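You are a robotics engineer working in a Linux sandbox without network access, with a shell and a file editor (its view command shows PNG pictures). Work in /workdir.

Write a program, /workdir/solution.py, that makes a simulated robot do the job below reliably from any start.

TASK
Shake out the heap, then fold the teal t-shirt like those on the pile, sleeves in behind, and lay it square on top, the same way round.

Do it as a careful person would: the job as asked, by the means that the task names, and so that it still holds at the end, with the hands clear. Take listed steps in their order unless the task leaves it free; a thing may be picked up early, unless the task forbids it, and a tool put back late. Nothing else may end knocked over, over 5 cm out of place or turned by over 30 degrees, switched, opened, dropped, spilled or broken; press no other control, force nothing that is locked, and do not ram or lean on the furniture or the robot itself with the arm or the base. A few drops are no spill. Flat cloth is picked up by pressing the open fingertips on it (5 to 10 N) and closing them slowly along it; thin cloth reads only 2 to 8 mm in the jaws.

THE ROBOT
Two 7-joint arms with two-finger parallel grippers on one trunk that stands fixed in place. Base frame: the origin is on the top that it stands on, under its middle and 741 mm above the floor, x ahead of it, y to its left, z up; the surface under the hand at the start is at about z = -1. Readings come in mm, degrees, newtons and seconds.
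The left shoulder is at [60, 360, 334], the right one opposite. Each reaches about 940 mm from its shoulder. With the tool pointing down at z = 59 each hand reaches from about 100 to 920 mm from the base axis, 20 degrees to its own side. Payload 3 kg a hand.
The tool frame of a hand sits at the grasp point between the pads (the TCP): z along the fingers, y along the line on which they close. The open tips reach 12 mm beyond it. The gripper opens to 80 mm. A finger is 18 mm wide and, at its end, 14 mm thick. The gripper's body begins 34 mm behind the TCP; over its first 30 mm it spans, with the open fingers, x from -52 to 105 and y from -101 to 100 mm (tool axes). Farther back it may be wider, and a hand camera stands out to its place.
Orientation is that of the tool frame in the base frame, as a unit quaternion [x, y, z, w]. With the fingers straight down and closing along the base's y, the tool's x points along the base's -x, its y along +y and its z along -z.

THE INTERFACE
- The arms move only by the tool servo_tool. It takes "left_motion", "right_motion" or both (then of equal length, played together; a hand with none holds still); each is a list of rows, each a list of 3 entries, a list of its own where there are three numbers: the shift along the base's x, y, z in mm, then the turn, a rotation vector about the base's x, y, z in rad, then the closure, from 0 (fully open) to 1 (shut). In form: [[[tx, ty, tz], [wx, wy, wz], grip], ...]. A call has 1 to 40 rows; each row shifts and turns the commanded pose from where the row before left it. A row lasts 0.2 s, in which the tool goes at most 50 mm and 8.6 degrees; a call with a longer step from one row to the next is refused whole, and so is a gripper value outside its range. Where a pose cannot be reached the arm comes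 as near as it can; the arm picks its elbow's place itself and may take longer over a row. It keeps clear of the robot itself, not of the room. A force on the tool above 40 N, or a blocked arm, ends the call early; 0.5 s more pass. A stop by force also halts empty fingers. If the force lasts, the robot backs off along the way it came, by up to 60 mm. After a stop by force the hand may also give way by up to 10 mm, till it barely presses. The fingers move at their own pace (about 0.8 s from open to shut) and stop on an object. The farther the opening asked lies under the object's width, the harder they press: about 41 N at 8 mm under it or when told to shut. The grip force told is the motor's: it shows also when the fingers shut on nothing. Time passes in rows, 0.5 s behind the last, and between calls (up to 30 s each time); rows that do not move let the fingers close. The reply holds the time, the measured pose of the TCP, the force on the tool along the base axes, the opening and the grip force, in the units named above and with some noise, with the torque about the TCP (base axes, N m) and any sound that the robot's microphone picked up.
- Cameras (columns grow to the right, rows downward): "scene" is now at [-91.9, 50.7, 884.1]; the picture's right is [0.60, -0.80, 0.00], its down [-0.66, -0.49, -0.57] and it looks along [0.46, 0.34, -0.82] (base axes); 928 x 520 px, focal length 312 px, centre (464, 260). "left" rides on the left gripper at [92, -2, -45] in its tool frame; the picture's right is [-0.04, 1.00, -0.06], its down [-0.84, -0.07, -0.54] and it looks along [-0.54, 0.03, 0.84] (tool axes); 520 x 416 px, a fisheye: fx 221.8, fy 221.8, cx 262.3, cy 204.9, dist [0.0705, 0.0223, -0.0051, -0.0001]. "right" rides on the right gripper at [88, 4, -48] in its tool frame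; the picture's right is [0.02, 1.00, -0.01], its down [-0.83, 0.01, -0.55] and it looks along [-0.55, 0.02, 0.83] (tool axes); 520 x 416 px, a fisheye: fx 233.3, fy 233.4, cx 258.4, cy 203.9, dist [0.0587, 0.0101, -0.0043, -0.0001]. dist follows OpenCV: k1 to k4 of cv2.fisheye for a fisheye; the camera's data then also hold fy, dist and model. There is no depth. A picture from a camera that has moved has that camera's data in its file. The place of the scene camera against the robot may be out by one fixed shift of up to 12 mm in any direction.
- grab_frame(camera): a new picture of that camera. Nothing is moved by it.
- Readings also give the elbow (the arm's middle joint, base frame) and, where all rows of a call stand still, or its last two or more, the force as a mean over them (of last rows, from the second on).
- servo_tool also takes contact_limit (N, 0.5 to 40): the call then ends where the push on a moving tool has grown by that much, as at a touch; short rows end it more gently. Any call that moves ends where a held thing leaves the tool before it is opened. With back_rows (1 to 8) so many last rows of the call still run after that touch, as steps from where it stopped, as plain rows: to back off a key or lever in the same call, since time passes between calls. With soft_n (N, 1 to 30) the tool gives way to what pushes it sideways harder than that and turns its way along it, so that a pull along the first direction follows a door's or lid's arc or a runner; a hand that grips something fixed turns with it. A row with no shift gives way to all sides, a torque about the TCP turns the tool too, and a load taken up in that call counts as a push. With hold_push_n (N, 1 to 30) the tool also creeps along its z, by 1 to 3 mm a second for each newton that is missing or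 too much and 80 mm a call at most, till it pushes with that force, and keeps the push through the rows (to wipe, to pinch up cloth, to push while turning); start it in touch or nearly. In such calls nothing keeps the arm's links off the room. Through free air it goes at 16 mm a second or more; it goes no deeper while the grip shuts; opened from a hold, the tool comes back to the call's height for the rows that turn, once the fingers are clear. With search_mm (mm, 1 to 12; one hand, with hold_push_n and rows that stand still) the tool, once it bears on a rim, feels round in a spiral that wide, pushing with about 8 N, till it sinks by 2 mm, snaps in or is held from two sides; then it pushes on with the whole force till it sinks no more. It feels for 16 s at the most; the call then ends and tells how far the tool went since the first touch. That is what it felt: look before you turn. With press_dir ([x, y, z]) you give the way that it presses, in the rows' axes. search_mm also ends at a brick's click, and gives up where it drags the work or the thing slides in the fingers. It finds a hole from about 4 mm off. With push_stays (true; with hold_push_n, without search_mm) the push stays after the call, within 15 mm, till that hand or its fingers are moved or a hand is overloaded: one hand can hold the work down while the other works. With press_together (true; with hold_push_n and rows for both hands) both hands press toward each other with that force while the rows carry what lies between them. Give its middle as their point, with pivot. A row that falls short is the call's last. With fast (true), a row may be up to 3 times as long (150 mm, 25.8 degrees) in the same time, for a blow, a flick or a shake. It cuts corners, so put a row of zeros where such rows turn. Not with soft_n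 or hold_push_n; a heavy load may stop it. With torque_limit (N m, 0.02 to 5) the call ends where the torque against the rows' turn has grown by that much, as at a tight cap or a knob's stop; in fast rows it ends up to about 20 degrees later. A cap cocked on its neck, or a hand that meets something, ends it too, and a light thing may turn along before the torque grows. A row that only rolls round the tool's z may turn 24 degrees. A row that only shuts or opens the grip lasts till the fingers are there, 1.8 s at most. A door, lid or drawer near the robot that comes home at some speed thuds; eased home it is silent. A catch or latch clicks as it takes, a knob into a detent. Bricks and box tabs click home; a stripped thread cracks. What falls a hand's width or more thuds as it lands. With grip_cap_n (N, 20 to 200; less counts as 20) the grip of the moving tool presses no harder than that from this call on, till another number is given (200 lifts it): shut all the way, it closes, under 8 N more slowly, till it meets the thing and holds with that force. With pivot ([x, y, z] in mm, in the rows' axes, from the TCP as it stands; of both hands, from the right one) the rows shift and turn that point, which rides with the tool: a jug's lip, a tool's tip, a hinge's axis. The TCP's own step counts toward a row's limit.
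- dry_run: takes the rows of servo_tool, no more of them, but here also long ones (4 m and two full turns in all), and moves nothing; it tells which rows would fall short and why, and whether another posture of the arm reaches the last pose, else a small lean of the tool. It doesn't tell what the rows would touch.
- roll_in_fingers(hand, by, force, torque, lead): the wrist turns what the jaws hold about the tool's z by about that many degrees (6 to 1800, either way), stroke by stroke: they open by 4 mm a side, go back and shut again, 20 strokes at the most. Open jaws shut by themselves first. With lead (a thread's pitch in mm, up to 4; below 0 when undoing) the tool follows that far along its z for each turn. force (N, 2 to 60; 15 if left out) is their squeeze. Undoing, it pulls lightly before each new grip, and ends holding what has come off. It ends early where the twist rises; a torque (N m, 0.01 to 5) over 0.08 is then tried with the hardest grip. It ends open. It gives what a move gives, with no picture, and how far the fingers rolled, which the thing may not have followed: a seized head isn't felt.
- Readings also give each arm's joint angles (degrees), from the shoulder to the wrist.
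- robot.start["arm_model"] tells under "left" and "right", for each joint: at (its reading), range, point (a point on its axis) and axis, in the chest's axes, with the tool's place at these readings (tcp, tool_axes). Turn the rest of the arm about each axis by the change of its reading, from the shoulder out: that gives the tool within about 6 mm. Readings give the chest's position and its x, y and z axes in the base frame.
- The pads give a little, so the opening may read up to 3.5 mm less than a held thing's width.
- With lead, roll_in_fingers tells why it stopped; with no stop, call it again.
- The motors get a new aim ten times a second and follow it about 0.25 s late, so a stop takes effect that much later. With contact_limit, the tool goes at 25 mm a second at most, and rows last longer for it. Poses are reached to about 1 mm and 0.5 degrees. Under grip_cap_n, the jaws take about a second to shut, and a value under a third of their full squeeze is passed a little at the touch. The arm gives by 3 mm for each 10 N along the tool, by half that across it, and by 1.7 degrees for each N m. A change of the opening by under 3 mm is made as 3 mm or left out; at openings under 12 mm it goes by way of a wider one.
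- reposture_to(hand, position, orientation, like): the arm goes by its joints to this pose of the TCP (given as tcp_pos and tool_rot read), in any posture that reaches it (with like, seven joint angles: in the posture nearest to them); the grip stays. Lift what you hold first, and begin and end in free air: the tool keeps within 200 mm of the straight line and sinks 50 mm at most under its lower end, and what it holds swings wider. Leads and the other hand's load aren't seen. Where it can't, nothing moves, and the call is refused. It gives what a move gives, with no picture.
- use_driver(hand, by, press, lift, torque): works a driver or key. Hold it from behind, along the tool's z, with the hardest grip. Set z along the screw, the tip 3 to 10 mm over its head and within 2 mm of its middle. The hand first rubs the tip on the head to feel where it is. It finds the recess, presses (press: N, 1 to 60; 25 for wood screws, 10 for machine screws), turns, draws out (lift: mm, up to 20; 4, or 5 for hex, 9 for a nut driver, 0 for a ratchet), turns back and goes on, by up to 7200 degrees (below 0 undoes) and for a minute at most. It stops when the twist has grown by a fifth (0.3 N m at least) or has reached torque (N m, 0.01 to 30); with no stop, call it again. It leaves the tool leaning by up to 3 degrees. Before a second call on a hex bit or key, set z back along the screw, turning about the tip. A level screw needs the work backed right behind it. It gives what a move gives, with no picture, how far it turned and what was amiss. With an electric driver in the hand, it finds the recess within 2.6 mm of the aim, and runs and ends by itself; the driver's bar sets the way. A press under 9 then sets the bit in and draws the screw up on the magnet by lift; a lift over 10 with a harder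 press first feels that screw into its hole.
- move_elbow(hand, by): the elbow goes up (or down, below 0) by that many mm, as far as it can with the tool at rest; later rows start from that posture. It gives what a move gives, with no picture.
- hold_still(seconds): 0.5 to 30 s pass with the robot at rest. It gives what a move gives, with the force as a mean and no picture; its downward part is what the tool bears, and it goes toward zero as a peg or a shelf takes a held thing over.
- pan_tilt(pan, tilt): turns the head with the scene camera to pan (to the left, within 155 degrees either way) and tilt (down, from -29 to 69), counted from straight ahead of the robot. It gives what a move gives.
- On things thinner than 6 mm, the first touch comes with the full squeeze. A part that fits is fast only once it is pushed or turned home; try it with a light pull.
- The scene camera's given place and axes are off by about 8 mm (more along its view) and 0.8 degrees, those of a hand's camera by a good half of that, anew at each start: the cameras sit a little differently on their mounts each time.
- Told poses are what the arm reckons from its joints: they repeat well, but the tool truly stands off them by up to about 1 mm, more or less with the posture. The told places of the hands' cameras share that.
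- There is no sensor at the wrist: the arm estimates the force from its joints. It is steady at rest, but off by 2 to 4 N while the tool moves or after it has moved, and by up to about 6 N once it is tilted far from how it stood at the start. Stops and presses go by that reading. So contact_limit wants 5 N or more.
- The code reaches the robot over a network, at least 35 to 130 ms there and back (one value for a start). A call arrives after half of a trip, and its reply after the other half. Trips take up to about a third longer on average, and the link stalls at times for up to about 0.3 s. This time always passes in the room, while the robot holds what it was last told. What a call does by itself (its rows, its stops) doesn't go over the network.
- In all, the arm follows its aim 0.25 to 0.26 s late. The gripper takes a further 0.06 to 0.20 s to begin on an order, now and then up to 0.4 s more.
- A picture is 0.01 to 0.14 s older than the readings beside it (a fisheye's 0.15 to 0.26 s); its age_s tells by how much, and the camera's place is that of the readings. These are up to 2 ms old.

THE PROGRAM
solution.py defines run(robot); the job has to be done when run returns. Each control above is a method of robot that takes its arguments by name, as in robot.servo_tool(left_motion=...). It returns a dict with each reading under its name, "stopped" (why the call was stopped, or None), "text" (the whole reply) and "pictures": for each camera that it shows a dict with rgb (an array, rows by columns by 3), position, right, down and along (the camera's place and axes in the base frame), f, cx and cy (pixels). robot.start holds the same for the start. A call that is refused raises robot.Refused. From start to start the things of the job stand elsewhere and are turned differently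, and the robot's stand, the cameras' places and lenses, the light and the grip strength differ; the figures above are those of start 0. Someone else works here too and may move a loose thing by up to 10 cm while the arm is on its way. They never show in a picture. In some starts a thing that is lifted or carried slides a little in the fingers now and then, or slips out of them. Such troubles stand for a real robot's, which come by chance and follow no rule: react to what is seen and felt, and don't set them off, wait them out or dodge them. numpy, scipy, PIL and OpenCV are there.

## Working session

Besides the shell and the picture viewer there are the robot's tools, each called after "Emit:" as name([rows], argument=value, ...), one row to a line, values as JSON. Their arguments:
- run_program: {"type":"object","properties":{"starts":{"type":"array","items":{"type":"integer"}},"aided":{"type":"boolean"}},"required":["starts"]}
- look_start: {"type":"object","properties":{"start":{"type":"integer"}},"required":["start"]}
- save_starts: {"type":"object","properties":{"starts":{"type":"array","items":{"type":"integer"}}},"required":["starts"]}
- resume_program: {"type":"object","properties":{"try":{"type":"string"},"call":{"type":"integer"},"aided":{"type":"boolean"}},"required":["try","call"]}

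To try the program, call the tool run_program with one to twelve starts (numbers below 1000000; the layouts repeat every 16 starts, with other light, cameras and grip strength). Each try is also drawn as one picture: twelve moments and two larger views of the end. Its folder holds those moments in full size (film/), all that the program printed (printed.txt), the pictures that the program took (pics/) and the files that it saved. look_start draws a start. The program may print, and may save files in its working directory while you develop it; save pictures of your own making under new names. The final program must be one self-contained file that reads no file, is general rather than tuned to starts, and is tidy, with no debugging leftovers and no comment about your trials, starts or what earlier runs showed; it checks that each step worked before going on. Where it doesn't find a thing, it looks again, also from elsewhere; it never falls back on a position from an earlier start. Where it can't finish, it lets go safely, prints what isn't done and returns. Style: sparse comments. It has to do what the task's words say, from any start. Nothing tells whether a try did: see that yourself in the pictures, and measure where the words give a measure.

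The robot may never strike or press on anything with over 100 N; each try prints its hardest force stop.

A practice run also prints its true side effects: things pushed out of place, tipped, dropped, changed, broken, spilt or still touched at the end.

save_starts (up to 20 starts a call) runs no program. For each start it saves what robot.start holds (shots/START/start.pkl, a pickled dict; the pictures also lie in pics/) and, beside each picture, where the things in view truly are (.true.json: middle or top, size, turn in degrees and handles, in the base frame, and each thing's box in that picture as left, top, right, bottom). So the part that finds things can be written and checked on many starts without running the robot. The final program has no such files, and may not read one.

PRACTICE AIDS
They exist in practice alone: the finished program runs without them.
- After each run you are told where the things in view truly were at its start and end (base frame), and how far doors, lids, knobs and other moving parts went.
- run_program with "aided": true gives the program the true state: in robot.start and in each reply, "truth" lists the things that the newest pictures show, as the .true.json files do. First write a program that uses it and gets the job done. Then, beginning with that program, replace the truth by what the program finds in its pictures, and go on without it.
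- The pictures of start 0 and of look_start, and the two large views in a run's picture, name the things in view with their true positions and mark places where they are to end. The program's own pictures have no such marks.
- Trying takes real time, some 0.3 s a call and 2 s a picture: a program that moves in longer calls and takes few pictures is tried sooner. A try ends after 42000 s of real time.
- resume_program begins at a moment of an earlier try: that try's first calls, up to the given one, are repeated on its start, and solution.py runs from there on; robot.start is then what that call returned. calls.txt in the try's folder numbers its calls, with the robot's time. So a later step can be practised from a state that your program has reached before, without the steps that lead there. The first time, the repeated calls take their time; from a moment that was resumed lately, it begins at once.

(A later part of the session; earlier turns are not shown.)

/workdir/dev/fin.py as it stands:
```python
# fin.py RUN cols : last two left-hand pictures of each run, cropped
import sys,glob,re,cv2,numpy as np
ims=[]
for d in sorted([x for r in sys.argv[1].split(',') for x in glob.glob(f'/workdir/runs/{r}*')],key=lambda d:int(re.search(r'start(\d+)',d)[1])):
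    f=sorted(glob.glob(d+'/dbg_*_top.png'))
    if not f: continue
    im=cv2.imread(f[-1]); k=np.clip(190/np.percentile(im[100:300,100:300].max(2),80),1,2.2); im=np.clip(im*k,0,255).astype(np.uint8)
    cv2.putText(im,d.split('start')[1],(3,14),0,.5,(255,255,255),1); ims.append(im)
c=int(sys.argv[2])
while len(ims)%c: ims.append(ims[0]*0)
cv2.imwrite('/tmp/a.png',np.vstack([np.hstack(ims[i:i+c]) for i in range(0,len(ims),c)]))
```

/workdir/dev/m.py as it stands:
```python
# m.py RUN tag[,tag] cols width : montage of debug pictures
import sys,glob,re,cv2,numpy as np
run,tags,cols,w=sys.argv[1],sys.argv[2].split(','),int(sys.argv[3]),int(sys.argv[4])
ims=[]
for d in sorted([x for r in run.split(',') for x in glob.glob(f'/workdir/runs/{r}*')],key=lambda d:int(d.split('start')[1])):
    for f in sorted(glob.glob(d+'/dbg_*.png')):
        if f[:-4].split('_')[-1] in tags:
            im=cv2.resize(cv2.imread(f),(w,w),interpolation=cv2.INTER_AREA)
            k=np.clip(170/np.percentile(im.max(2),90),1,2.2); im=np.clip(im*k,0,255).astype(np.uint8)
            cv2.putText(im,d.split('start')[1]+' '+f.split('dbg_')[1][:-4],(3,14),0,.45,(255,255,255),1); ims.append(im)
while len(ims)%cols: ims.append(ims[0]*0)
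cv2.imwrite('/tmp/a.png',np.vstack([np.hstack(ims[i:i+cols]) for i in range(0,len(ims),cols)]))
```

Emit:
run_program(starts=[104,105,106,107,108,109,110,111], aided=true)

```text
start 104: the program ran to its end; ended at 197 s after 98 calls; force stops 0; side effects: none; picture: runs/066_start104/film.png
truly, at the start (base frame, mm): teal t-shirt middle [411.0, 272.0, 23.0], its own corners (two of the hem, then the upper outer ends) [[337.0, 302.0, -7.0], [406.0, 279.0, -7.0], [413.0, 162.0, -7.0], [393.0, 365.0, -7.0]], the middle of its top edge [477.0, 216.0, -3.0], 21% lying open; centre cap middle [364.0, 552.0, 10.0], turned 81.0 degrees; dial nut middle [373.0, 611.0, 9.0], turned 81.0 degrees; hour hand middle [312.0, 545.0, 9.0], turned 171.0 degrees; clock movement middle [448.0, 615.0, 23.0], turned -99.0 degrees; clock parts board middle [349.0, 584.0, 0.0], turned -99.0 degrees; hour marker middle [271.0, 576.0, 7.0], turned 81.0 degrees; quarter marker middle [264.0, 537.0, 7.0], turned 81.0 degrees; rubber washer middle [382.0, 670.0, 8.0], turned 81.0 degrees; hour marker middle [277.0, 616.0, 7.0], turned 81.0 degrees; minute hand middle [330.0, 657.0, 9.0], turned 171.0 degrees; hour marker middle [258.0, 497.0, 7.0], turned 81.0 degrees; quarter marker middle [283.0, 656.0, 7.0], turned 81.0 degrees; hour marker middle [229.0, 583.0, 7.0], turned 81.0 degrees; quarter marker middle [223.0, 543.0, 7.0], turned 81.0 degrees; hour marker middle [235.0, 623.0, 7.0], turned 81.0 degrees
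truly, at the end (base frame, mm): teal t-shirt middle [369.0, 4.0, 2.0], its own corners (two of the hem, then the upper outer ends) [[289.0, 100.0, 12.0], [275.0, -99.0, 16.0], [325.0, -192.0, 3.0], [354.0, -22.0, 15.0]], the middle of its top edge [261.0, 47.0, -1.0], 38% lying open; yellow towel middle [285.0, -401.0, 16.0], its own corners [[194.0, -349.0, 13.0], [239.0, -458.0, -8.0], [385.0, -401.0, -8.0], [235.0, -327.0, -8.0]], 19% lying open
Setback in folding the second side: an arm fell short of its pose
Not done: folding the second side, laying it on the pile, squaring it, smoothing it

start 105: the program ran to its end; ended at 190 s after 96 calls; force stops 0; side effects: none; picture: runs/066_start105/film.png
truly, at the start (base frame, mm): teal t-shirt middle [447.0, 231.0, 32.0], its own corners (two of the hem, then the upper outer ends) [[370.0, 250.0, 1.0], [442.0, 237.0, 1.0], [465.0, 123.0, 1.0], [417.0, 321.0, 1.0]], the middle of its top edge [520.0, 185.0, 5.0], 20% lying open; hour marker middle [278.0, 439.0, 16.0], turned 82.0 degrees; centre cap middle [383.0, 494.0, 19.0], turned 82.0 degrees; hour hand middle [332.0, 487.0, 17.0], turned 172.0 degrees; quarter marker middle [284.0, 478.0, 16.0], turned 82.0 degrees; hour marker middle [290.0, 518.0, 16.0], turned 82.0 degrees; hour marker middle [236.0, 445.0, 16.0], turned 82.0 degrees; quarter marker middle [242.0, 484.0, 16.0], turned 82.0 degrees; clock parts board middle [368.0, 526.0, 9.0], turned -98.0 degrees; dial nut middle [392.0, 553.0, 17.0], turned 82.0 degrees; hour marker middle [248.0, 524.0, 16.0], turned 82.0 degrees; hour marker middle [295.0, 557.0, 16.0], turned 82.0 degrees; hour marker middle [254.0, 563.0, 16.0], turned 82.0 degrees; quarter marker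 middle [301.0, 597.0, 16.0], turned 82.0 degrees; clock movement middle [466.0, 557.0, 32.0], turned -98.0 degrees; minute hand middle [348.0, 599.0, 17.0], turned 172.0 degrees
truly, at the end (base frame, mm): teal t-shirt middle [364.0, 10.0, 11.0], its own corners (two of the hem, then the upper outer ends) [[277.0, 102.0, 12.0], [266.0, -96.0, 24.0], [337.0, -178.0, 14.0], [341.0, -25.0, 22.0]], the middle of its top edge [257.0, 53.0, 4.0], 38% lying open; yellow towel middle [313.0, -460.0, 24.0], its own corners [[221.0, -408.0, 22.0], [268.0, -517.0, 1.0], [413.0, -459.0, 1.0], [262.0, -386.0, 1.0]], 19% lying open
Setback in folding the second side: an arm fell short of its pose
Not done: folding the second side, laying it on the pile, squaring it, smoothing it

start 106: the program ran to its end; ended at 303 s after 138 calls; force stops 0; side effects: none; picture: runs/066_start106/film.png
truly, at the start (base frame, mm): teal t-shirt middle [331.0, 378.0, 22.0], its own corners (two of the hem, then the upper outer ends) [[256.0, 353.0, -9.0], [324.0, 380.0, -9.0], [404.0, 295.0, -9.0], [259.0, 438.0, -9.0]], the middle of its top edge [418.0, 378.0, -5.0], 21% lying open; centre cap middle [214.0, 629.0, 9.0], turned 99.0 degrees; hour marker middle [130.0, 545.0, 6.0], turned 99.0 degrees; hour hand middle [167.0, 607.0, 7.0], turned -171.0 degrees; clock movement middle [275.0, 714.0, 22.0], turned -81.0 degrees; quarter marker middle [124.0, 585.0, 6.0], turned 99.0 degrees; dial nut middle [205.0, 688.0, 7.0], turned 99.0 degrees; hour marker middle [88.0, 539.0, 6.0], turned 99.0 degrees; clock parts board middle [190.0, 655.0, -1.0], turned -81.0 degrees; hour marker middle [118.0, 624.0, 6.0], turned 99.0 degrees; quarter marker middle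 [82.0, 579.0, 6.0], turned 99.0 degrees
truly, at the end (base frame, mm): teal t-shirt middle [-108.0, 647.0, 32.0], its own corners (two of the hem, then the upper outer ends) [[-22.0, 678.0, 29.0], [-25.0, 617.0, 38.0], [-105.0, 711.0, 19.0], [-69.0, 607.0, 31.0]], the middle of its top edge [-3.0, 661.0, 32.0], 24% lying open; folded teal t-shirt middle [-93.0, 652.0, 14.0]; folded teal t-shirt middle [-88.0, 660.0, -2.0]; hour marker middle [58.0, 737.0, 6.0], turned 99.0 degrees; quarter marker middle [64.0, 697.0, 6.0], turned 99.0 degrees; hour marker middle [70.0, 658.0, 6.0], turned 99.0 degrees; hour marker middle [76.0, 618.0, 6.0], turned 99.0 degrees; hour marker middle [100.0, 743.0, 6.0], turned 99.0 degrees; quarter marker middle [106.0, 703.0, 6.0], turned 99.0 degrees; hour marker middle [112.0, 664.0, 6.0], turned 99.0 degrees; quarter marker middle [82.0, 579.0, 6.0], turned 99.0 degrees; hour marker middle [118.0, 624.0, 6.0], turned 99.0 degrees; yellow towel middle [425.0, -304.0, 16.0], its own corners [[322.0, -279.0, 15.0], [397.0, -372.0, -9.0], [520.0, -274.0, -9.0], [356.0, -248.0, -9.0]], 19% lying open; hour marker middle [88.0, 539.0, 6.0], turned 99.0 degrees; minute hand middle [150.0, 719.0, 7.0], turned -171.0 degrees; quarter marker middle [124.0, 585.0, 6.0], turned 99.0 degrees
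The shirt lies folded on the pile.

start 107: the program ran to its end; ended at 258 s after 115 calls; force stops 0; side effects: class tee is still touched; picture: runs/066_start107/film.png
truly, at the start (base frame, mm): teal t-shirt middle [338.0, 477.0, 23.0], its own corners (two of the hem, then the upper outer ends) [[262.0, 454.0, -7.0], [330.0, 479.0, -7.0], [409.0, 393.0, -8.0], [267.0, 539.0, -8.0]], the middle of its top edge [424.0, 475.0, -4.0], 20% lying open; centre cap middle [184.0, 664.0, 10.0], turned 103.0 degrees; clock movement middle [238.0, 754.0, 23.0], turned -77.0 degrees; dial nut middle [170.0, 722.0, 9.0], turned 103.0 degrees; hour hand middle [139.0, 639.0, 8.0], turned -167.0 degrees; clock parts board middle [158.0, 689.0, 0.0], turned -77.0 degrees; rubber washer middle [156.0, 781.0, 7.0], turned 103.0 degrees; minute hand middle [113.0, 748.0, 8.0], turned -167.0 degrees; clock leaflet middle [354.0, 980.0, 124.0], turned -77.0 degrees
truly, at the end (base frame, mm): teal t-shirt middle [374.0, 63.0, 11.0], its own corners (two of the hem, then the upper outer ends) [[447.0, -17.0, -2.0], [449.0, 61.0, 8.0], [419.0, 44.0, 41.0], [375.0, 89.0, 14.0]], the middle of its top edge [464.0, 8.0, -7.0], 24% lying open; yellow towel middle [474.0, -248.0, 15.0], its own corners [[369.0, -233.0, 13.0], [453.0, -318.0, -8.0], [566.0, -209.0, -8.0], [399.0, -198.0, -8.0]], 19% lying open
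Setback in laying it on the pile: an arm fell short of its pose
Not done: laying it on the pile, squaring it, smoothing it

start 108: the program ran to its end; ended at 304 s after 138 calls; force stops 0; side effects: none; picture: runs/066_start108/film.png
truly, at the start (base frame, mm): teal t-shirt middle [369.0, 353.0, 30.0], its own corners (two of the hem, then the upper outer ends) [[294.0, 326.0, 0.0], [361.0, 354.0, 0.0], [443.0, 271.0, -1.0], [295.0, 411.0, -1.0]], the middle of its top edge [455.0, 354.0, 3.0], 20% lying open; centre cap middle [293.0, 626.0, 17.0], turned 94.0 degrees; clock movement middle [361.0, 706.0, 30.0], turned -86.0 degrees; hour hand middle [245.0, 608.0, 15.0], turned -176.0 degrees; dial nut middle [289.0, 686.0, 16.0], turned 94.0 degrees; hour marker middle [203.0, 550.0, 14.0], turned 94.0 degrees; quarter marker middle [200.0, 590.0, 14.0], turned 94.0 degrees; clock parts board middle [271.0, 655.0, 7.0], turned -86.0 degrees; hour marker middle [197.0, 630.0, 14.0], turned 94.0 degrees; hour marker middle [161.0, 547.0, 14.0], turned 94.0 degrees; rubber washer middle [285.0, 746.0, 14.0], turned 94.0 degrees; quarter marker middle [158.0, 587.0, 14.0], turned 94.0 degrees; hour marker middle [194.0, 669.0, 14.0], turned 94.0 degrees; minute hand middle [237.0, 721.0, 15.0], turned -176.0 degrees; hour marker middle [155.0, 627.0, 14.0], turned 94.0 degrees
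truly, at the end (base frame, mm): teal t-shirt middle [-17.0, 657.0, 38.0], its own corners (two of the hem, then the upper outer ends) [[60.0, 744.0, 39.0], [76.0, 632.0, 37.0], [6.0, 706.0, 27.0], [3.0, 616.0, 35.0]], the middle of its top edge [89.0, 691.0, 38.0], 27% lying open; folded teal t-shirt middle [-14.0, 654.0, 20.0]; quarter marker middle [149.0, 706.0, 14.0], turned 94.0 degrees; hour marker middle [147.0, 746.0, 14.0], turned 94.0 degrees; hour marker middle [152.0, 666.0, 14.0], turned 94.0 degrees; hour marker middle [155.0, 627.0, 14.0], turned 94.0 degrees; quarter marker middle [191.0, 709.0, 14.0], turned 94.0 degrees; hour marker middle [189.0, 749.0, 14.0], turned 94.0 degrees; quarter marker middle [158.0, 587.0, 14.0], turned 94.0 degrees; hour marker middle [194.0, 669.0, 14.0], turned 94.0 degrees; hour marker middle [197.0, 630.0, 14.0], turned 94.0 degrees; hour marker middle [161.0, 547.0, 14.0], turned 94.0 degrees; quarter marker middle [200.0, 590.0, 14.0], turned 94.0 degrees; minute hand middle [237.0, 721.0, 15.0], turned -176.0 degrees; yellow towel middle [430.0, -320.0, 23.0], its own corners [[330.0, -287.0, 22.0], [398.0, -386.0, -1.0], [527.0, -298.0, -1.0], [364.0, -259.0, -1.0]], 19% lying open; hour marker middle [203.0, 550.0, 14.0], turned 94.0 degrees
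The shirt lies folded on the pile.

start 109: the program ran to its end; ended at 199 s after 98 calls; force stops 0; side effects: none; picture: runs/066_start109/film.png
truly, at the start (base frame, mm): teal t-shirt middle [387.0, 326.0, 28.0], its own corners (two of the hem, then the upper outer ends) [[309.0, 343.0, -2.0], [381.0, 332.0, -2.0], [407.0, 218.0, -3.0], [355.0, 415.0, -3.0]], the middle of its top edge [461.0, 282.0, 1.0], 21% lying open; centre cap middle [366.0, 610.0, 15.0], turned 83.0 degrees; hour hand middle [314.0, 601.0, 13.0], turned 173.0 degrees; clock movement middle [447.0, 676.0, 28.0], turned -97.0 degrees; dial nut middle [373.0, 669.0, 14.0], turned 83.0 degrees; hour marker middle [262.0, 551.0, 12.0], turned 83.0 degrees; quarter marker middle [267.0, 591.0, 12.0], turned 83.0 degrees; clock parts board middle [349.0, 642.0, 5.0], turned -97.0 degrees; hour marker middle [272.0, 631.0, 12.0], turned 83.0 degrees; hour marker middle [221.0, 556.0, 12.0], turned 83.0 degrees; rubber washer middle [380.0, 729.0, 12.0], turned 83.0 degrees; quarter marker middle [225.0, 596.0, 12.0], turned 83.0 degrees; hour marker middle [276.0, 670.0, 12.0], turned 83.0 degrees; hour marker middle [230.0, 636.0, 12.0], turned 83.0 degrees; minute hand middle [327.0, 714.0, 13.0], turned 173.0 degrees; quarter marker middle [281.0, 710.0, 12.0], turned 83.0 degrees
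truly, at the end (base frame, mm): teal t-shirt middle [361.0, 1.0, 8.0], its own corners (two of the hem, then the upper outer ends) [[273.0, 83.0, 9.0], [259.0, -96.0, 22.0], [340.0, -193.0, 15.0], [346.0, -28.0, 27.0]], the middle of its top edge [252.0, 40.0, 1.0], 38% lying open; yellow towel middle [325.0, -346.0, 21.0], its own corners [[232.0, -297.0, 18.0], [282.0, -404.0, -3.0], [425.0, -341.0, -3.0], [272.0, -273.0, -3.0]], 19% lying open
Setback in folding the second side: an arm fell short of its pose
Not done: folding the second side, laying it on the pile, squaring it, smoothing it

start 110: the program ran to its end; ended at 243 s after 121 calls; force stops 0; side effects: none; picture: runs/066_start110/film.png
truly, at the start (base frame, mm): teal t-shirt middle [290.0, 431.0, 22.0], its own corners (two of the hem, then the upper outer ends) [[212.0, 418.0, -8.0], [283.0, 434.0, -8.0], [351.0, 339.0, -9.0], [227.0, 501.0, -9.0]], the middle of its top edge [376.0, 419.0, -5.0], 20% lying open; centre cap middle [237.0, 627.0, 9.0], turned 98.0 degrees; clock movement middle [299.0, 711.0, 22.0], turned -82.0 degrees; hour hand middle [189.0, 606.0, 7.0], turned -172.0 degrees; dial nut middle [229.0, 686.0, 8.0], turned 98.0 degrees; hour marker middle [151.0, 544.0, 6.0], turned 98.0 degrees; clock parts board middle [213.0, 654.0, -1.0], turned -82.0 degrees
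truly, at the end (base frame, mm): teal t-shirt middle [-70.0, 659.0, 26.0], its own corners (two of the hem, then the upper outer ends) [[20.0, 709.0, 5.0], [-6.0, 607.0, 45.0], [-52.0, 706.0, -9.0], [-50.0, 619.0, 38.0]], the middle of its top edge [37.0, 672.0, 18.0], 24% lying open; folded teal t-shirt middle [-59.0, 565.0, 19.0]; folded teal t-shirt middle [-55.0, 572.0, 0.0]; hour marker middle [93.0, 658.0, 6.0], turned 98.0 degrees; hour marker middle [99.0, 618.0, 6.0], turned 98.0 degrees; quarter marker middle [88.0, 697.0, 6.0], turned 98.0 degrees; quarter marker middle [104.0, 578.0, 6.0], turned 98.0 degrees; hour marker middle [82.0, 737.0, 6.0], turned 98.0 degrees; hour marker middle [109.0, 539.0, 6.0], turned 98.0 degrees; hour marker middle [135.0, 663.0, 6.0], turned 98.0 degrees; hour marker middle [140.0, 624.0, 6.0], turned 98.0 degrees; quarter marker middle [129.0, 703.0, 6.0], turned 98.0 degrees; quarter marker middle [146.0, 584.0, 6.0], turned 98.0 degrees; hour marker middle [124.0, 743.0, 6.0], turned 98.0 degrees; hour marker middle [151.0, 544.0, 6.0], turned 98.0 degrees; yellow towel middle [434.0, -309.0, 14.0], its own corners [[331.0, -285.0, 12.0], [406.0, -377.0, -9.0], [529.0, -280.0, -9.0], [364.0, -252.0, -9.0]], 19% lying open
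Setback in squaring it: the shirt is not on the pile
Not done: shaking out and halving the shirt, folding the first side, folding the second side, laying it on the pile, squaring it, smoothing it

start 111: the program ran to its end; ended at 191 s after 96 calls; force stops 0; side effects: none; picture: runs/066_start111/film.png
truly, at the start (base frame, mm): teal t-shirt middle [418.0, 235.0, 30.0], its own corners (two of the hem, then the upper outer ends) [[339.0, 243.0, -1.0], [412.0, 239.0, -1.0], [451.0, 129.0, -1.0], [376.0, 319.0, -1.0]], the middle of its top edge [497.0, 199.0, 3.0], 21% lying open; clock movement middle [446.0, 514.0, 30.0], turned -98.0 degrees; dial nut middle [371.0, 509.0, 15.0], turned 82.0 degrees; rubber washer middle [380.0, 569.0, 14.0], turned 82.0 degrees; centre cap middle [363.0, 450.0, 17.0], turned 82.0 degrees; minute hand middle [327.0, 554.0, 15.0], turned 172.0 degrees; clock parts board middle [347.0, 482.0, 7.0], turned -98.0 degrees; hour hand middle [312.0, 442.0, 15.0], turned 172.0 degrees; clock leaflet middle [644.0, 692.0, 131.0], turned -99.0 degrees; quarter marker middle [280.0, 552.0, 14.0], turned 82.0 degrees; hour marker middle [286.0, 592.0, 14.0], turned 82.0 degrees; hour marker middle [275.0, 512.0, 14.0], turned 82.0 degrees; hour marker middle [269.0, 473.0, 14.0], turned 82.0 degrees; quarter marker middle [264.0, 433.0, 14.0], turned 82.0 degrees; quarter marker middle [239.0, 558.0, 14.0], turned 82.0 degrees; hour marker middle [244.0, 597.0, 14.0], turned 82.0 degrees
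truly, at the end (base frame, mm): teal t-shirt middle [370.0, 5.0, 9.0], its own corners (two of the hem, then the upper outer ends) [[282.0, 100.0, 8.0], [280.0, -93.0, 28.0], [322.0, -195.0, 6.0], [361.0, 11.0, 18.0]], the middle of its top edge [265.0, 35.0, 0.0], 37% lying open; yellow towel middle [280.0, -487.0, 22.0], its own corners [[189.0, -433.0, 20.0], [234.0, -543.0, -1.0], [380.0, -487.0, -1.0], [230.0, -412.0, -1.0]], 19% lying open
Setback in folding the second side: an arm fell short of its pose
Not done: folding the second side, laying it on the pile, squaring it, smoothing it
```

```bash
cd /workdir && python3 dev/r.py 066 && python3 dev/m.py 066 packet 8 200 && cp /tmp/a.png /tmp/b.png; python3 dev/fin.py 066 4 && python3 -c "
import cv2,numpy as np
a,b=cv2.imread('/tmp/a.png'),cv2.imread('/tmp/b.png'); cv2.imwrite('/tmp/a.png',np.vstack([a,cv2.resize(b,(a.shape[1],b.shape[0]*a.shape[1]//b.shape[1]))]))"
```

```text
== 104 pin=72 bite=8
    chk100/0 taut199 taut202 slv[229,249] neck[220,6] c1=78[105,241] !!SETBACK an arm fell short of its pose 
== 105 pin=72 bite=8
    chk93/0 taut207 taut202 slv[241,232] neck[211,8] c1=79[100,240] !!SETBACK an arm fell short of its pose 
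== 106 pin=72 bite=14 pinz=15
    chk100/0 taut211 taut216 slv[235,236] neck[214,14] c1=73[117,232] pk214x152
    print 8 -31 shown 87 over 18 top 39 | (-101,45)(-113,-99)(90,-104)(81,51) top 78 tip(2,60) neck(84,-43)
    print 5 3 shown 93 over 11 top 32 | (-107,74)(-112,-87)(88,-86)(73,75) top 67 tip(0,56) neck(86,-14)
    print 3 3 shown 95 over 9 top 21 | (-111,77)(-114,-86)(85,-83)(72,78) top 53 tip(0,58) neck(87,-12)
== 107 pin=72 bite=14 pinz=12
    chk83/0 taut206 taut209 slv[245,213] neck[218,-6] c1=78[123,233] pk218x149 !!SETBACK an arm fell short of its pose 
== 108 pin=80 bite=8 pinz=15
    chk92/0 taut205 taut205 slv[253,226] neck[217,-2] c1=76[109,245] pk217x175
    print 10 -12 shown 97 over 23 top 34 | (-107,71)(-99,-87)(106,-90)(85,78) top 82 tip(23,42) neck(98,0)
    print 13 5 shown 93 over 25 top 27 | (-108,80)(-99,-82)(107,-81)(85,90) top 75 tip(24,43) neck(100,13)
    print 13 6 shown 97 over 23 top 18 | (-109,85)(-100,-83)(107,-81)(87,94) top 56 tip(24,44) neck(103,15)
== 109 pin=80 bite=8
    chk95/0 taut200 taut197 slv[218,241] neck[216,7] c1=77[103,241] !!SETBACK an arm fell short of its pose 
== 110 pin=80 bite=14 pinz=15
    chk64/0 taut203 taut206 slv[244,229] neck[219,4] c1=73[117,237] pk219x161 !!SETBACK the shirt is not on the pile 
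== 111 pin=80 bite=14
    chk100/0 taut200 taut204 slv[221,250] neck[216,5] c1=77[114,238] !!SETBACK an arm fell short of its pose 
```

View /tmp/a.png

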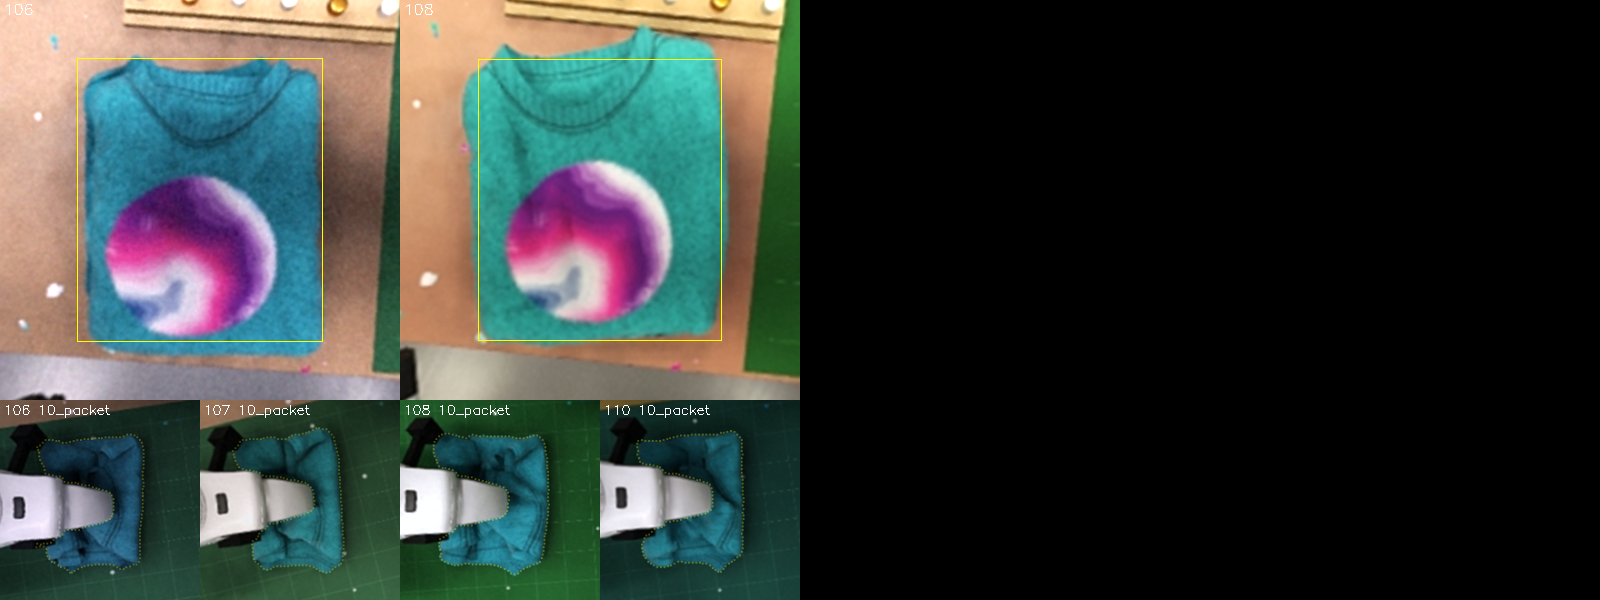

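```bash
cd /workdir; cat src/a_vision.py
```

```text
"""Shake out a teal t-shirt, fold it like those on the pile and lay it on top."""
import re
from contextlib import suppress
from itertools import permutations

import cv2
import numpy as np
from scipy import ndimage
from scipy.spatial.transform import Rotation as Rot
import sys; sys.path.insert(0, "/workdir/dev"); import dbg  # DBG
def note(*a): open("log.txt", "a").write(" ".join(str(np.round(x, 1).tolist()) if isinstance(x, (np.ndarray, float, np.floating)) else str(x) for x in a) + "\n")  # DBG

HANDS = ("left", "right")
SHOULDER = {"left": np.array([60.0, 360.0]), "right": np.array([60.0, -360.0])}
RES = 1.5  # mm to a pixel in plan views
PRINT = 120.0  # diameter of the print on the chest


class Setback(Exception):
    """A step did not work out and may be tried again."""


class Rumpled(Setback):
    """The shirt has to be spread out anew."""


def unit(degrees):
    return np.array([np.cos(np.radians(degrees)), np.sin(np.radians(degrees))])


def heading(v):
    return np.degrees(np.arctan2(v[..., 1], v[..., 0]))


def wrap(degrees, period=360):
    return (degrees + period / 2) % period - period / 2


def length(v):
    return np.linalg.norm(v, axis=-1)


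class Frame:
    """Plane coordinates: along a heading, and to the left of it."""

    def __init__(self, origin, angle):
        self.origin, self.angle = np.array(origin, float), float(angle)
        self.axes = np.array([unit(angle), unit(angle + 90)])

    def world(self, along, across):
        return self.origin + np.stack([along, across], -1) @ self.axes

    def local(self, xy):
        return (xy - self.origin) @ self.axes.T


# ---------------------------------------------------------------- seeing

def project(pic, points):
    d = points - np.array(pic["position"])
    x, y, z = (d @ np.array(pic[k]) for k in ("right", "down", "along"))
    r = np.hypot(x, y) + 1e-9
    t = np.arctan2(r, z)
    if pic.get("model") == "fisheye":
        off = t * (1 + sum(k * t ** (2 * i + 2) for i, k in enumerate(pic["dist"])))
    else:
        off = np.tan(t)
    off = np.where(t < 1.15, off, 20) / r
    return pic["cx"] + pic["f"] * off * x, pic["cy"] + pic.get("fy", pic["f"]) * off * y


def tints(rgb):
    """How strongly green to blue the pixels are, how blue, and which are pink."""
    r, g, b = cv2.GaussianBlur(rgb.astype(np.float32), (0, 0), 1).transpose(2, 0, 1)
    top = np.maximum(g, b)
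    hue = (b - g) / np.maximum(top - r, 4)
    cool = (top - r) / (top + 4) * ((hue > -1.6) & (hue < 0.6))
    return cool, hue, (r > 1.25 * g + 8) & (b > 1.12 * g + 6)


def teal_band(rgb):
    """The shirt is the bluer of the picture's two cool colours; the other is the mat."""
    cool, hue, _ = tints(rgb)
    keep = ndimage.binary_erosion(cool > 0.24, iterations=3) & (rgb[..., 1] > 25)
    if keep.sum() < 500:
        raise Setback("the camera shows neither mat nor shirt")
    order = np.argsort(hue[keep])
    hue, cool = hue[keep][order], cool[keep][order]
    n = np.arange(1, len(hue))
    k = np.argmax(np.cumsum(hue - hue.mean())[:-1] ** 2 / (n * (len(hue) - n))) + 1
    mat, shirt = np.median(hue[:k]), np.median(hue[k:])
    return mat + max(0.58 * (shirt - mat), 0.09), shirt + 0.3, 0.5 * np.median(cool[k:])


def disc(mm):
    n = 2 * int(mm / RES / 2) + 1
    return cv2.getStructuringElement(cv2.MORPH_ELLIPSE, (n, n))


def opened(mask, mm):
    return cv2.morphologyEx(mask.astype(np.uint8), cv2.MORPH_OPEN, disc(mm)) > 0


def closed(mask, mm):
    return cv2.morphologyEx(mask.astype(np.uint8), cv2.MORPH_CLOSE, disc(mm)) > 0


def blobs(mask, least):
    """Connected parts of at least that many square mm, the largest first."""
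    labels, _ = ndimage.label(mask)
    areas = np.bincount(labels.ravel())[1:] * RES ** 2
    return [labels == i + 1 for i in np.argsort(-areas) if areas[i] >= least]


class Plan:
    """A picture laid out on a level plane, with the cloth marked."""

    def __init__(self, pic, z, centre, half):
        steps = np.arange(-half, half, RES)
        self.xy = np.stack(np.meshgrid(steps + centre[0], steps + centre[1], indexing="ij"), -1)
        u, v = project(pic, np.dstack([self.xy, np.full(self.xy.shape[:2], z)]))
        rgb = np.ascontiguousarray(pic["rgb"])
        self.rgb = cv2.remap(rgb, u.astype(np.float32), v.astype(np.float32), cv2.INTER_CUBIC)
        cool, hue, pink = tints(self.rgb)
        low, high, strong = teal_band(rgb)
        self.mat = (cool > 0.15) & (hue <= low)
        self.teal = opened((cool > strong) & (hue > low) & (hue < high), 4)
        self.pink = opened(pink, 10)
        cloth = np.any([self.pink] + blobs(self.teal, 300), 0)
        for patch in blobs(self.pink, 800):
            around = ndimage.distance_transform_edt(~patch) * RES < 60
            cloth |= closed(cloth, 100) & around & ~self.mat
        parts = blobs(ndimage.binary_fill_holes(closed(cloth, 7)), 6000)
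        self.cloths = [p for p in parts if self.teal[p].mean() > 0.35]

    def outline(self, mask):
        """The blob's edge, anticlockwise, with a point at each mm."""
        rings, _ = cv2.findContours(mask.astype(np.uint8), cv2.RETR_EXTERNAL, cv2.CHAIN_APPROX_NONE)
        ring = max(rings, key=len)[:, 0]
        points = ndimage.gaussian_filter1d(self.xy[ring[:, 1], ring[:, 0]], 1.2, axis=0, mode="wrap")
        if cv2.contourArea(points.astype(np.float32), True) < 0:
            points = points[::-1]
        run = np.r_[0, np.cumsum(length(np.diff(points, axis=0)))]
        return np.stack([np.interp(np.arange(run[-1]), run, c) for c in points.T], -1)


def turning(outline, span):
    ahead, behind = np.roll(outline, -span, 0) - outline, outline - np.roll(outline, span, 0)
    return wrap(heading(ahead) - heading(behind)), heading(ahead - behind)


def corners(outline):
    """Convex corners as (place, inward heading, sharpness): cut corners are sharp, folds round."""
    near, _ = turning(outline, 9)
    wide, inward = turning(outline, 22)
    sharp = np.minimum(np.minimum(near - 0.5 * np.maximum(wide - near - 8, 0), wide - 15), 55)
    both = near + wide
    peaks = (both == ndimage.maximum_filter1d(both, 35, mode="wrap")) & (wide > 28)
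    return [(outline[i], inward[i], sharp[i]) for i in np.flatnonzero(peaks)]


def count_in(pairs, pair):
    return sum(all(length(np.array(old) - c).min() < 90 for c in pair) for old in pairs)


def depth_in(outline, points):
    """How far the points lie inside the outline."""
    shape = outline.astype(np.float32)
    return np.array([cv2.pointPolygonTest(shape, tuple(map(float, p)), True) for p in points])


def straight_edge(points, facing, spread):
    """The outward heading and the offset of the line that most points lie on."""
    best = (0, facing, 0.0)
    for angle in np.arange(facing - spread, facing + spread + 0.1, 1.0):
        d = np.sort(points @ unit(angle))
        count = np.searchsorted(d, d + 7) - np.arange(len(d))
        if count.max() > best[0]:
            best = (count.max(), angle, d[count.argmax()] + 3.5)
    on = points[np.abs(points @ unit(best[1]) - best[2]) < 6]
    normal = np.linalg.svd(on - on.mean(0), full_matrices=False)[2][1]
    angle = facing + wrap(heading(normal) - facing, 180)
    return angle, on.mean(0) @ unit(angle)


def find_hem(outline):
    """A hem that lies free with the body straight behind it: its corners, anticlockwise, or None."""
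    found, best = None, 0.86
    tips = [c[0] for c in corners(outline) if c[2] > 8]
    k = np.linspace(0, 1, 20)
    for a, b in permutations(tips, 2):
        width, frame = length(b - a), Frame(a, heading(b - a))
        along, deep = frame.local(outline).T
        if not 255 < width < 360 or deep.max() < 230:
            continue
        rim = np.vstack([frame.world(width * k, 0 * k), frame.world(8 * k, 155 * k),
                         frame.world(width - 8 * k, 155 * k)])
        off = np.abs(depth_in(outline, rim))
        score = np.mean(off < 30) - off.mean() / 400 - abs(width - 315) / 600
        sides = [along[(np.abs(along - end) < 30) & (np.abs(deep - 22) < 12)] for end in (0, width)]
        edges = [deep[(np.abs(along - end) < 16) & (np.abs(deep) < 30)] for end in (26, width - 26)]
        if score > best and all(map(len, sides + edges)):
            found, best = [frame.world(np.median(s), np.median(e)) for s, e in zip(sides, edges)], score
    return found


def find_neck(local):
    """The middle of the collar ahead, and whether it lies flat: two points with a notch between."""
    along, across = local.T
    points = np.array([local[np.argmax(np.where(np.abs(across - 52 * s) < 40, along, -np.inf))] for s in (1, -1)])
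    tip, middle = points[:, 0].min(), points[:, 1].mean()
    notch, collar = (along[(along > tip - 60) & (np.abs(across - middle) < half)] for half in (12, 62))
    if not len(notch):
        raise Rumpled("the collar was not seen")
    skew, apart = np.abs(points[0] - points[1])
    return np.array([collar.mean(), middle]), skew < 20 and 62 < apart < 118 and notch.mean() < tip - 2


def box_of(outline, angle):
    """A frame at the middle of a folded shirt, its collar ahead, with its length and width."""
    middle = outline.mean(0)
    edges = []
    for turn in (90, 180, 270):
        facing = angle + turn
        side = outline[(outline - middle) @ unit(facing) > 30]
        edges.append(straight_edge(side, facing, 15)[0] - turn)
    frame = Frame(middle, np.mean(edges))
    along, across = frame.local(outline).T
    left, right = (np.median(across[(np.abs(along) < 60) & (across * s > 0)]) for s in (1, -1))
    fold = np.median(along[(np.abs(across) < 55) & (along < 0)])
    collar = np.mean(along[(np.abs(across) < 62) & (along > 0)])
    return Frame(frame.world((fold + collar) / 2, (left + right) / 2), frame.angle), collar - fold, left - right


def find_pile(plan):
    """The square teal thing with a whole print; the collar is at the end away from the print."""
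    for mask in plan.cloths:
        outline = plan.outline(mask)
        middle, sides, angle = cv2.minAreaRect(outline.astype(np.float32))
        if not 130 < min(sides) <= max(sides) < 300 or mask.sum() * RES ** 2 < 0.82 * np.prod(sides):
            continue
        if (plan.pink & mask).sum() * RES ** 2 < 1500:
            continue
        away = heading(middle - plan.xy[opened(mask & ~plan.teal, 20)].mean(0))
        angle += 90 * (sides[1] > sides[0])
        return box_of(outline, away + wrap(angle - away, 180))
    return None


def find_print(plan):
    """The middle of the round print that shows the most of itself, and how much that is."""
    art = opened(np.any(plan.cloths, 0) & ~plan.teal, 12).astype(np.float32)
    inner, outer = (cv2.filter2D(art - plan.teal, -1, disc(d).astype(np.float32)) for d in (PRINT, PRINT + 24))
    middle = plan.xy.reshape(-1, 2)[np.argmax(2 * inner - outer)]
    return middle, art[length(plan.xy - middle) < PRINT / 2].mean()


def level_of(pics, xy, heights):
    """The height at which two pictures agree best about the points."""
    greys = [pic["rgb"].astype(np.float32).mean(2) for pic in pics]
    details = [np.tanh(cv2.GaussianBlur(g, (0, 0), 1) - cv2.GaussianBlur(g, (0, 0), 3)) for g in greys]

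    def agreement(z):
        points = np.c_[xy, np.full(len(xy), z)]
        return np.corrcoef([ndimage.map_coordinates(detail, project(pic, points)[::-1], order=1)
                            for detail, pic in zip(details, pics)])[0, 1]
    return max(heights, key=agreement)
```

```bash
cd /workdir; cat src/b_arms.py; wc -l src/*
```

```text
# ---------------------------------------------------------------- moving

# Outermost points of gripper, camera and wrist, in the tool frame.
HULL = np.array([(x, y, z) for x in (-30, 30) for y in (-102, 102) for z in (-34, -95)]
                + [(105, y, -55) for y in (-25, 25)] + [(-52, 0, -40), (0, -40, 12), (0, 40, 12)]
                + [(*(48 * unit(a)), -270) for a in range(0, 360, 45)], float)


def tilt(degrees, toward):
    """The turn that swings downward fingers toward a heading."""
    return Rot.from_rotvec(np.r_[unit(toward - 90), 0] * np.radians(degrees))


def tool(yaw, pitch=0.0):
    """Fingers down with the camera behind the heading yaw; pitch lifts the camera."""
    return tilt(pitch, yaw + 180) * Rot.from_euler("z", yaw, degrees=True) * Rot.from_quat([0, 1, 0, 0])


def bearing(hand, xy):
    return heading(np.asarray(xy[:2]) - SHOULDER[hand])


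def stretch(hand, pose):
    """How far the wrist is from the shoulder."""
    x, y, z = pose[1].inv().apply(np.r_[SHOULDER[hand], 334] - pose[0])
    return np.hypot(np.hypot(x, y) - 88, z + 210)


def least_lean(hand, xy, z):
    """How far the fingers must point back at their own base for the elbow to reach."""
    leans = np.arange(-45.0, 75.0)
    c, s = unit(leans)
    out = length(xy - SHOULDER[hand]) + 210 * s - 88 * c
    tight = leans[np.hypot(np.maximum(out, 0), z + 210 * c + 88 * s - 334) < 240]
    return tight.max() + 1 if len(tight) else -45.0


class Arms:
    """Moves the hands through poses (position, rotation, finger gap or None)."""

    def __init__(self, robot):
        self.robot, self.state = robot, robot.start
        self.asked = {h: robot.start[h + "_finger_gap"] for h in HANDS}

    def place(self, hand):
        return np.array(self.state[hand + "_tcp_pos"], float)

    def turn(self, hand):
        return Rot.from_quat(self.state[hand + "_tool_rot"])

    def gap(self, hand):
        return self.state[hand + "_finger_gap"]

    def holds(self, hand):
        return self.asked[hand] == 0 and 0.6 < self.gap(hand) < 35

    def shifted(self, hand, by=(0, 0, 0), gap=None):
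        return self.place(hand) + by, self.turn(hand), gap

    def picture(self, camera):
        self.state = self.robot.hold_still(seconds=0.5)
        reply = self.robot.grab_frame(camera=camera)
        dbg.truth(reply)  # DBG
        return reply["pictures"][camera]

    def in_rows(self, ways, step):
        """One pose a row for each hand, in step with each other."""
        last = {h: (self.place(h), self.turn(h), self.asked[h]) for h in ways}
        rows = []
        for poses in zip(*ways.values()):
            legs = {h: (p - last[h][0], (r * last[h][1].inv()).as_rotvec(), last[h][2] if g is None else g)
                    for h, (p, r, g) in zip(ways, poses)}
            n = max(int(max(length(d) / step, length(w) / 0.14)) + 1 for d, w, _ in legs.values())
            for _ in range(n):
                last = {h: (last[h][0] + d / n, Rot.from_rotvec(w / n) * last[h][1], g)
                        for h, (d, w, g) in legs.items()}
                rows.append(last)
        return rows

    def go(self, ways, step=45.0, **options):
        """Returns whether a touch ended the move; raises where it was cut short otherwise."""
        carrying = [h for h, way in ways.items() if self.holds(h) and not any(g for _, _, g in way)]
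        rows = self.in_rows(ways, step)
        while rows:
            batch, motion = rows[:40], {}
            for h in ways:
                poses = [self.shifted(h)] + [row[h] for row in batch]
                motion[h + "_motion"] = [
                    [(b[0] - a[0]).tolist(), (b[1] * a[1].inv()).as_rotvec().tolist(),
                     float(np.clip(1 - b[2] / 80, 0, 1))] for a, b in zip(poses, poses[1:])]
            self.state = self.robot.servo_tool(**motion, **options)
            stopped = self.state["stopped"]
            number = re.search(r"row (\d+)", stopped or "")
            done = int(np.clip(int(number[1]), 1, len(batch))) if number else len(batch)
            self.asked.update({h: batch[done - 1][h][2] for h in ways})
            dbg.moved(self, ways, stopped)  # DBG
            if not all(self.holds(h) for h in carrying):
                raise Setback("the cloth slipped out of the fingers")
            if stopped and "left the tool" not in stopped:
                if "contact_limit" in options and "blocked" not in stopped:
                    return True
                raise Setback(stopped)
            if not stopped and any(length(self.place(h) - batch[-1][h][0]) > 14 for h in ways):
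                note(self.state["text"][:300])  # DBG
                raise Setback("an arm fell short of its pose")
            rest = rows[done:] or (rows[-1:] if stopped else [])
            rows = self.in_rows({h: [row[h] for row in rest] for h in ways}, step + 1)
        return False

    def straighten(self, hand):
        """Brings a drifted elbow back over the line from the shoulder to the hand."""
        joints = self.state[hand + "_joint angles"]
        if abs(joints[2]) < 20 and abs(joints[4]) < 50:
            return
        sign = -1 if hand == "left" else 1
        out = bearing(hand, self.place(hand))
        yaw = heading(-self.turn(hand).apply([1, 0, 0]))
        like = [sign * out, 0, 0, joints[3], 0, 55, sign * wrap(out - yaw)]
        try:
            self.state = self.robot.reposture_to(hand=hand, position=self.place(hand).tolist(), like=like,
                                                 orientation=self.turn(hand).as_quat().tolist())
        except self.robot.Refused:
            pass
        note("straighten", hand, joints, self.state[hand + "_joint angles"])  # DBG
  267 src/a_vision.py
  126 src/b_arms.py
  677 src/c_job.py
 1070 total
```

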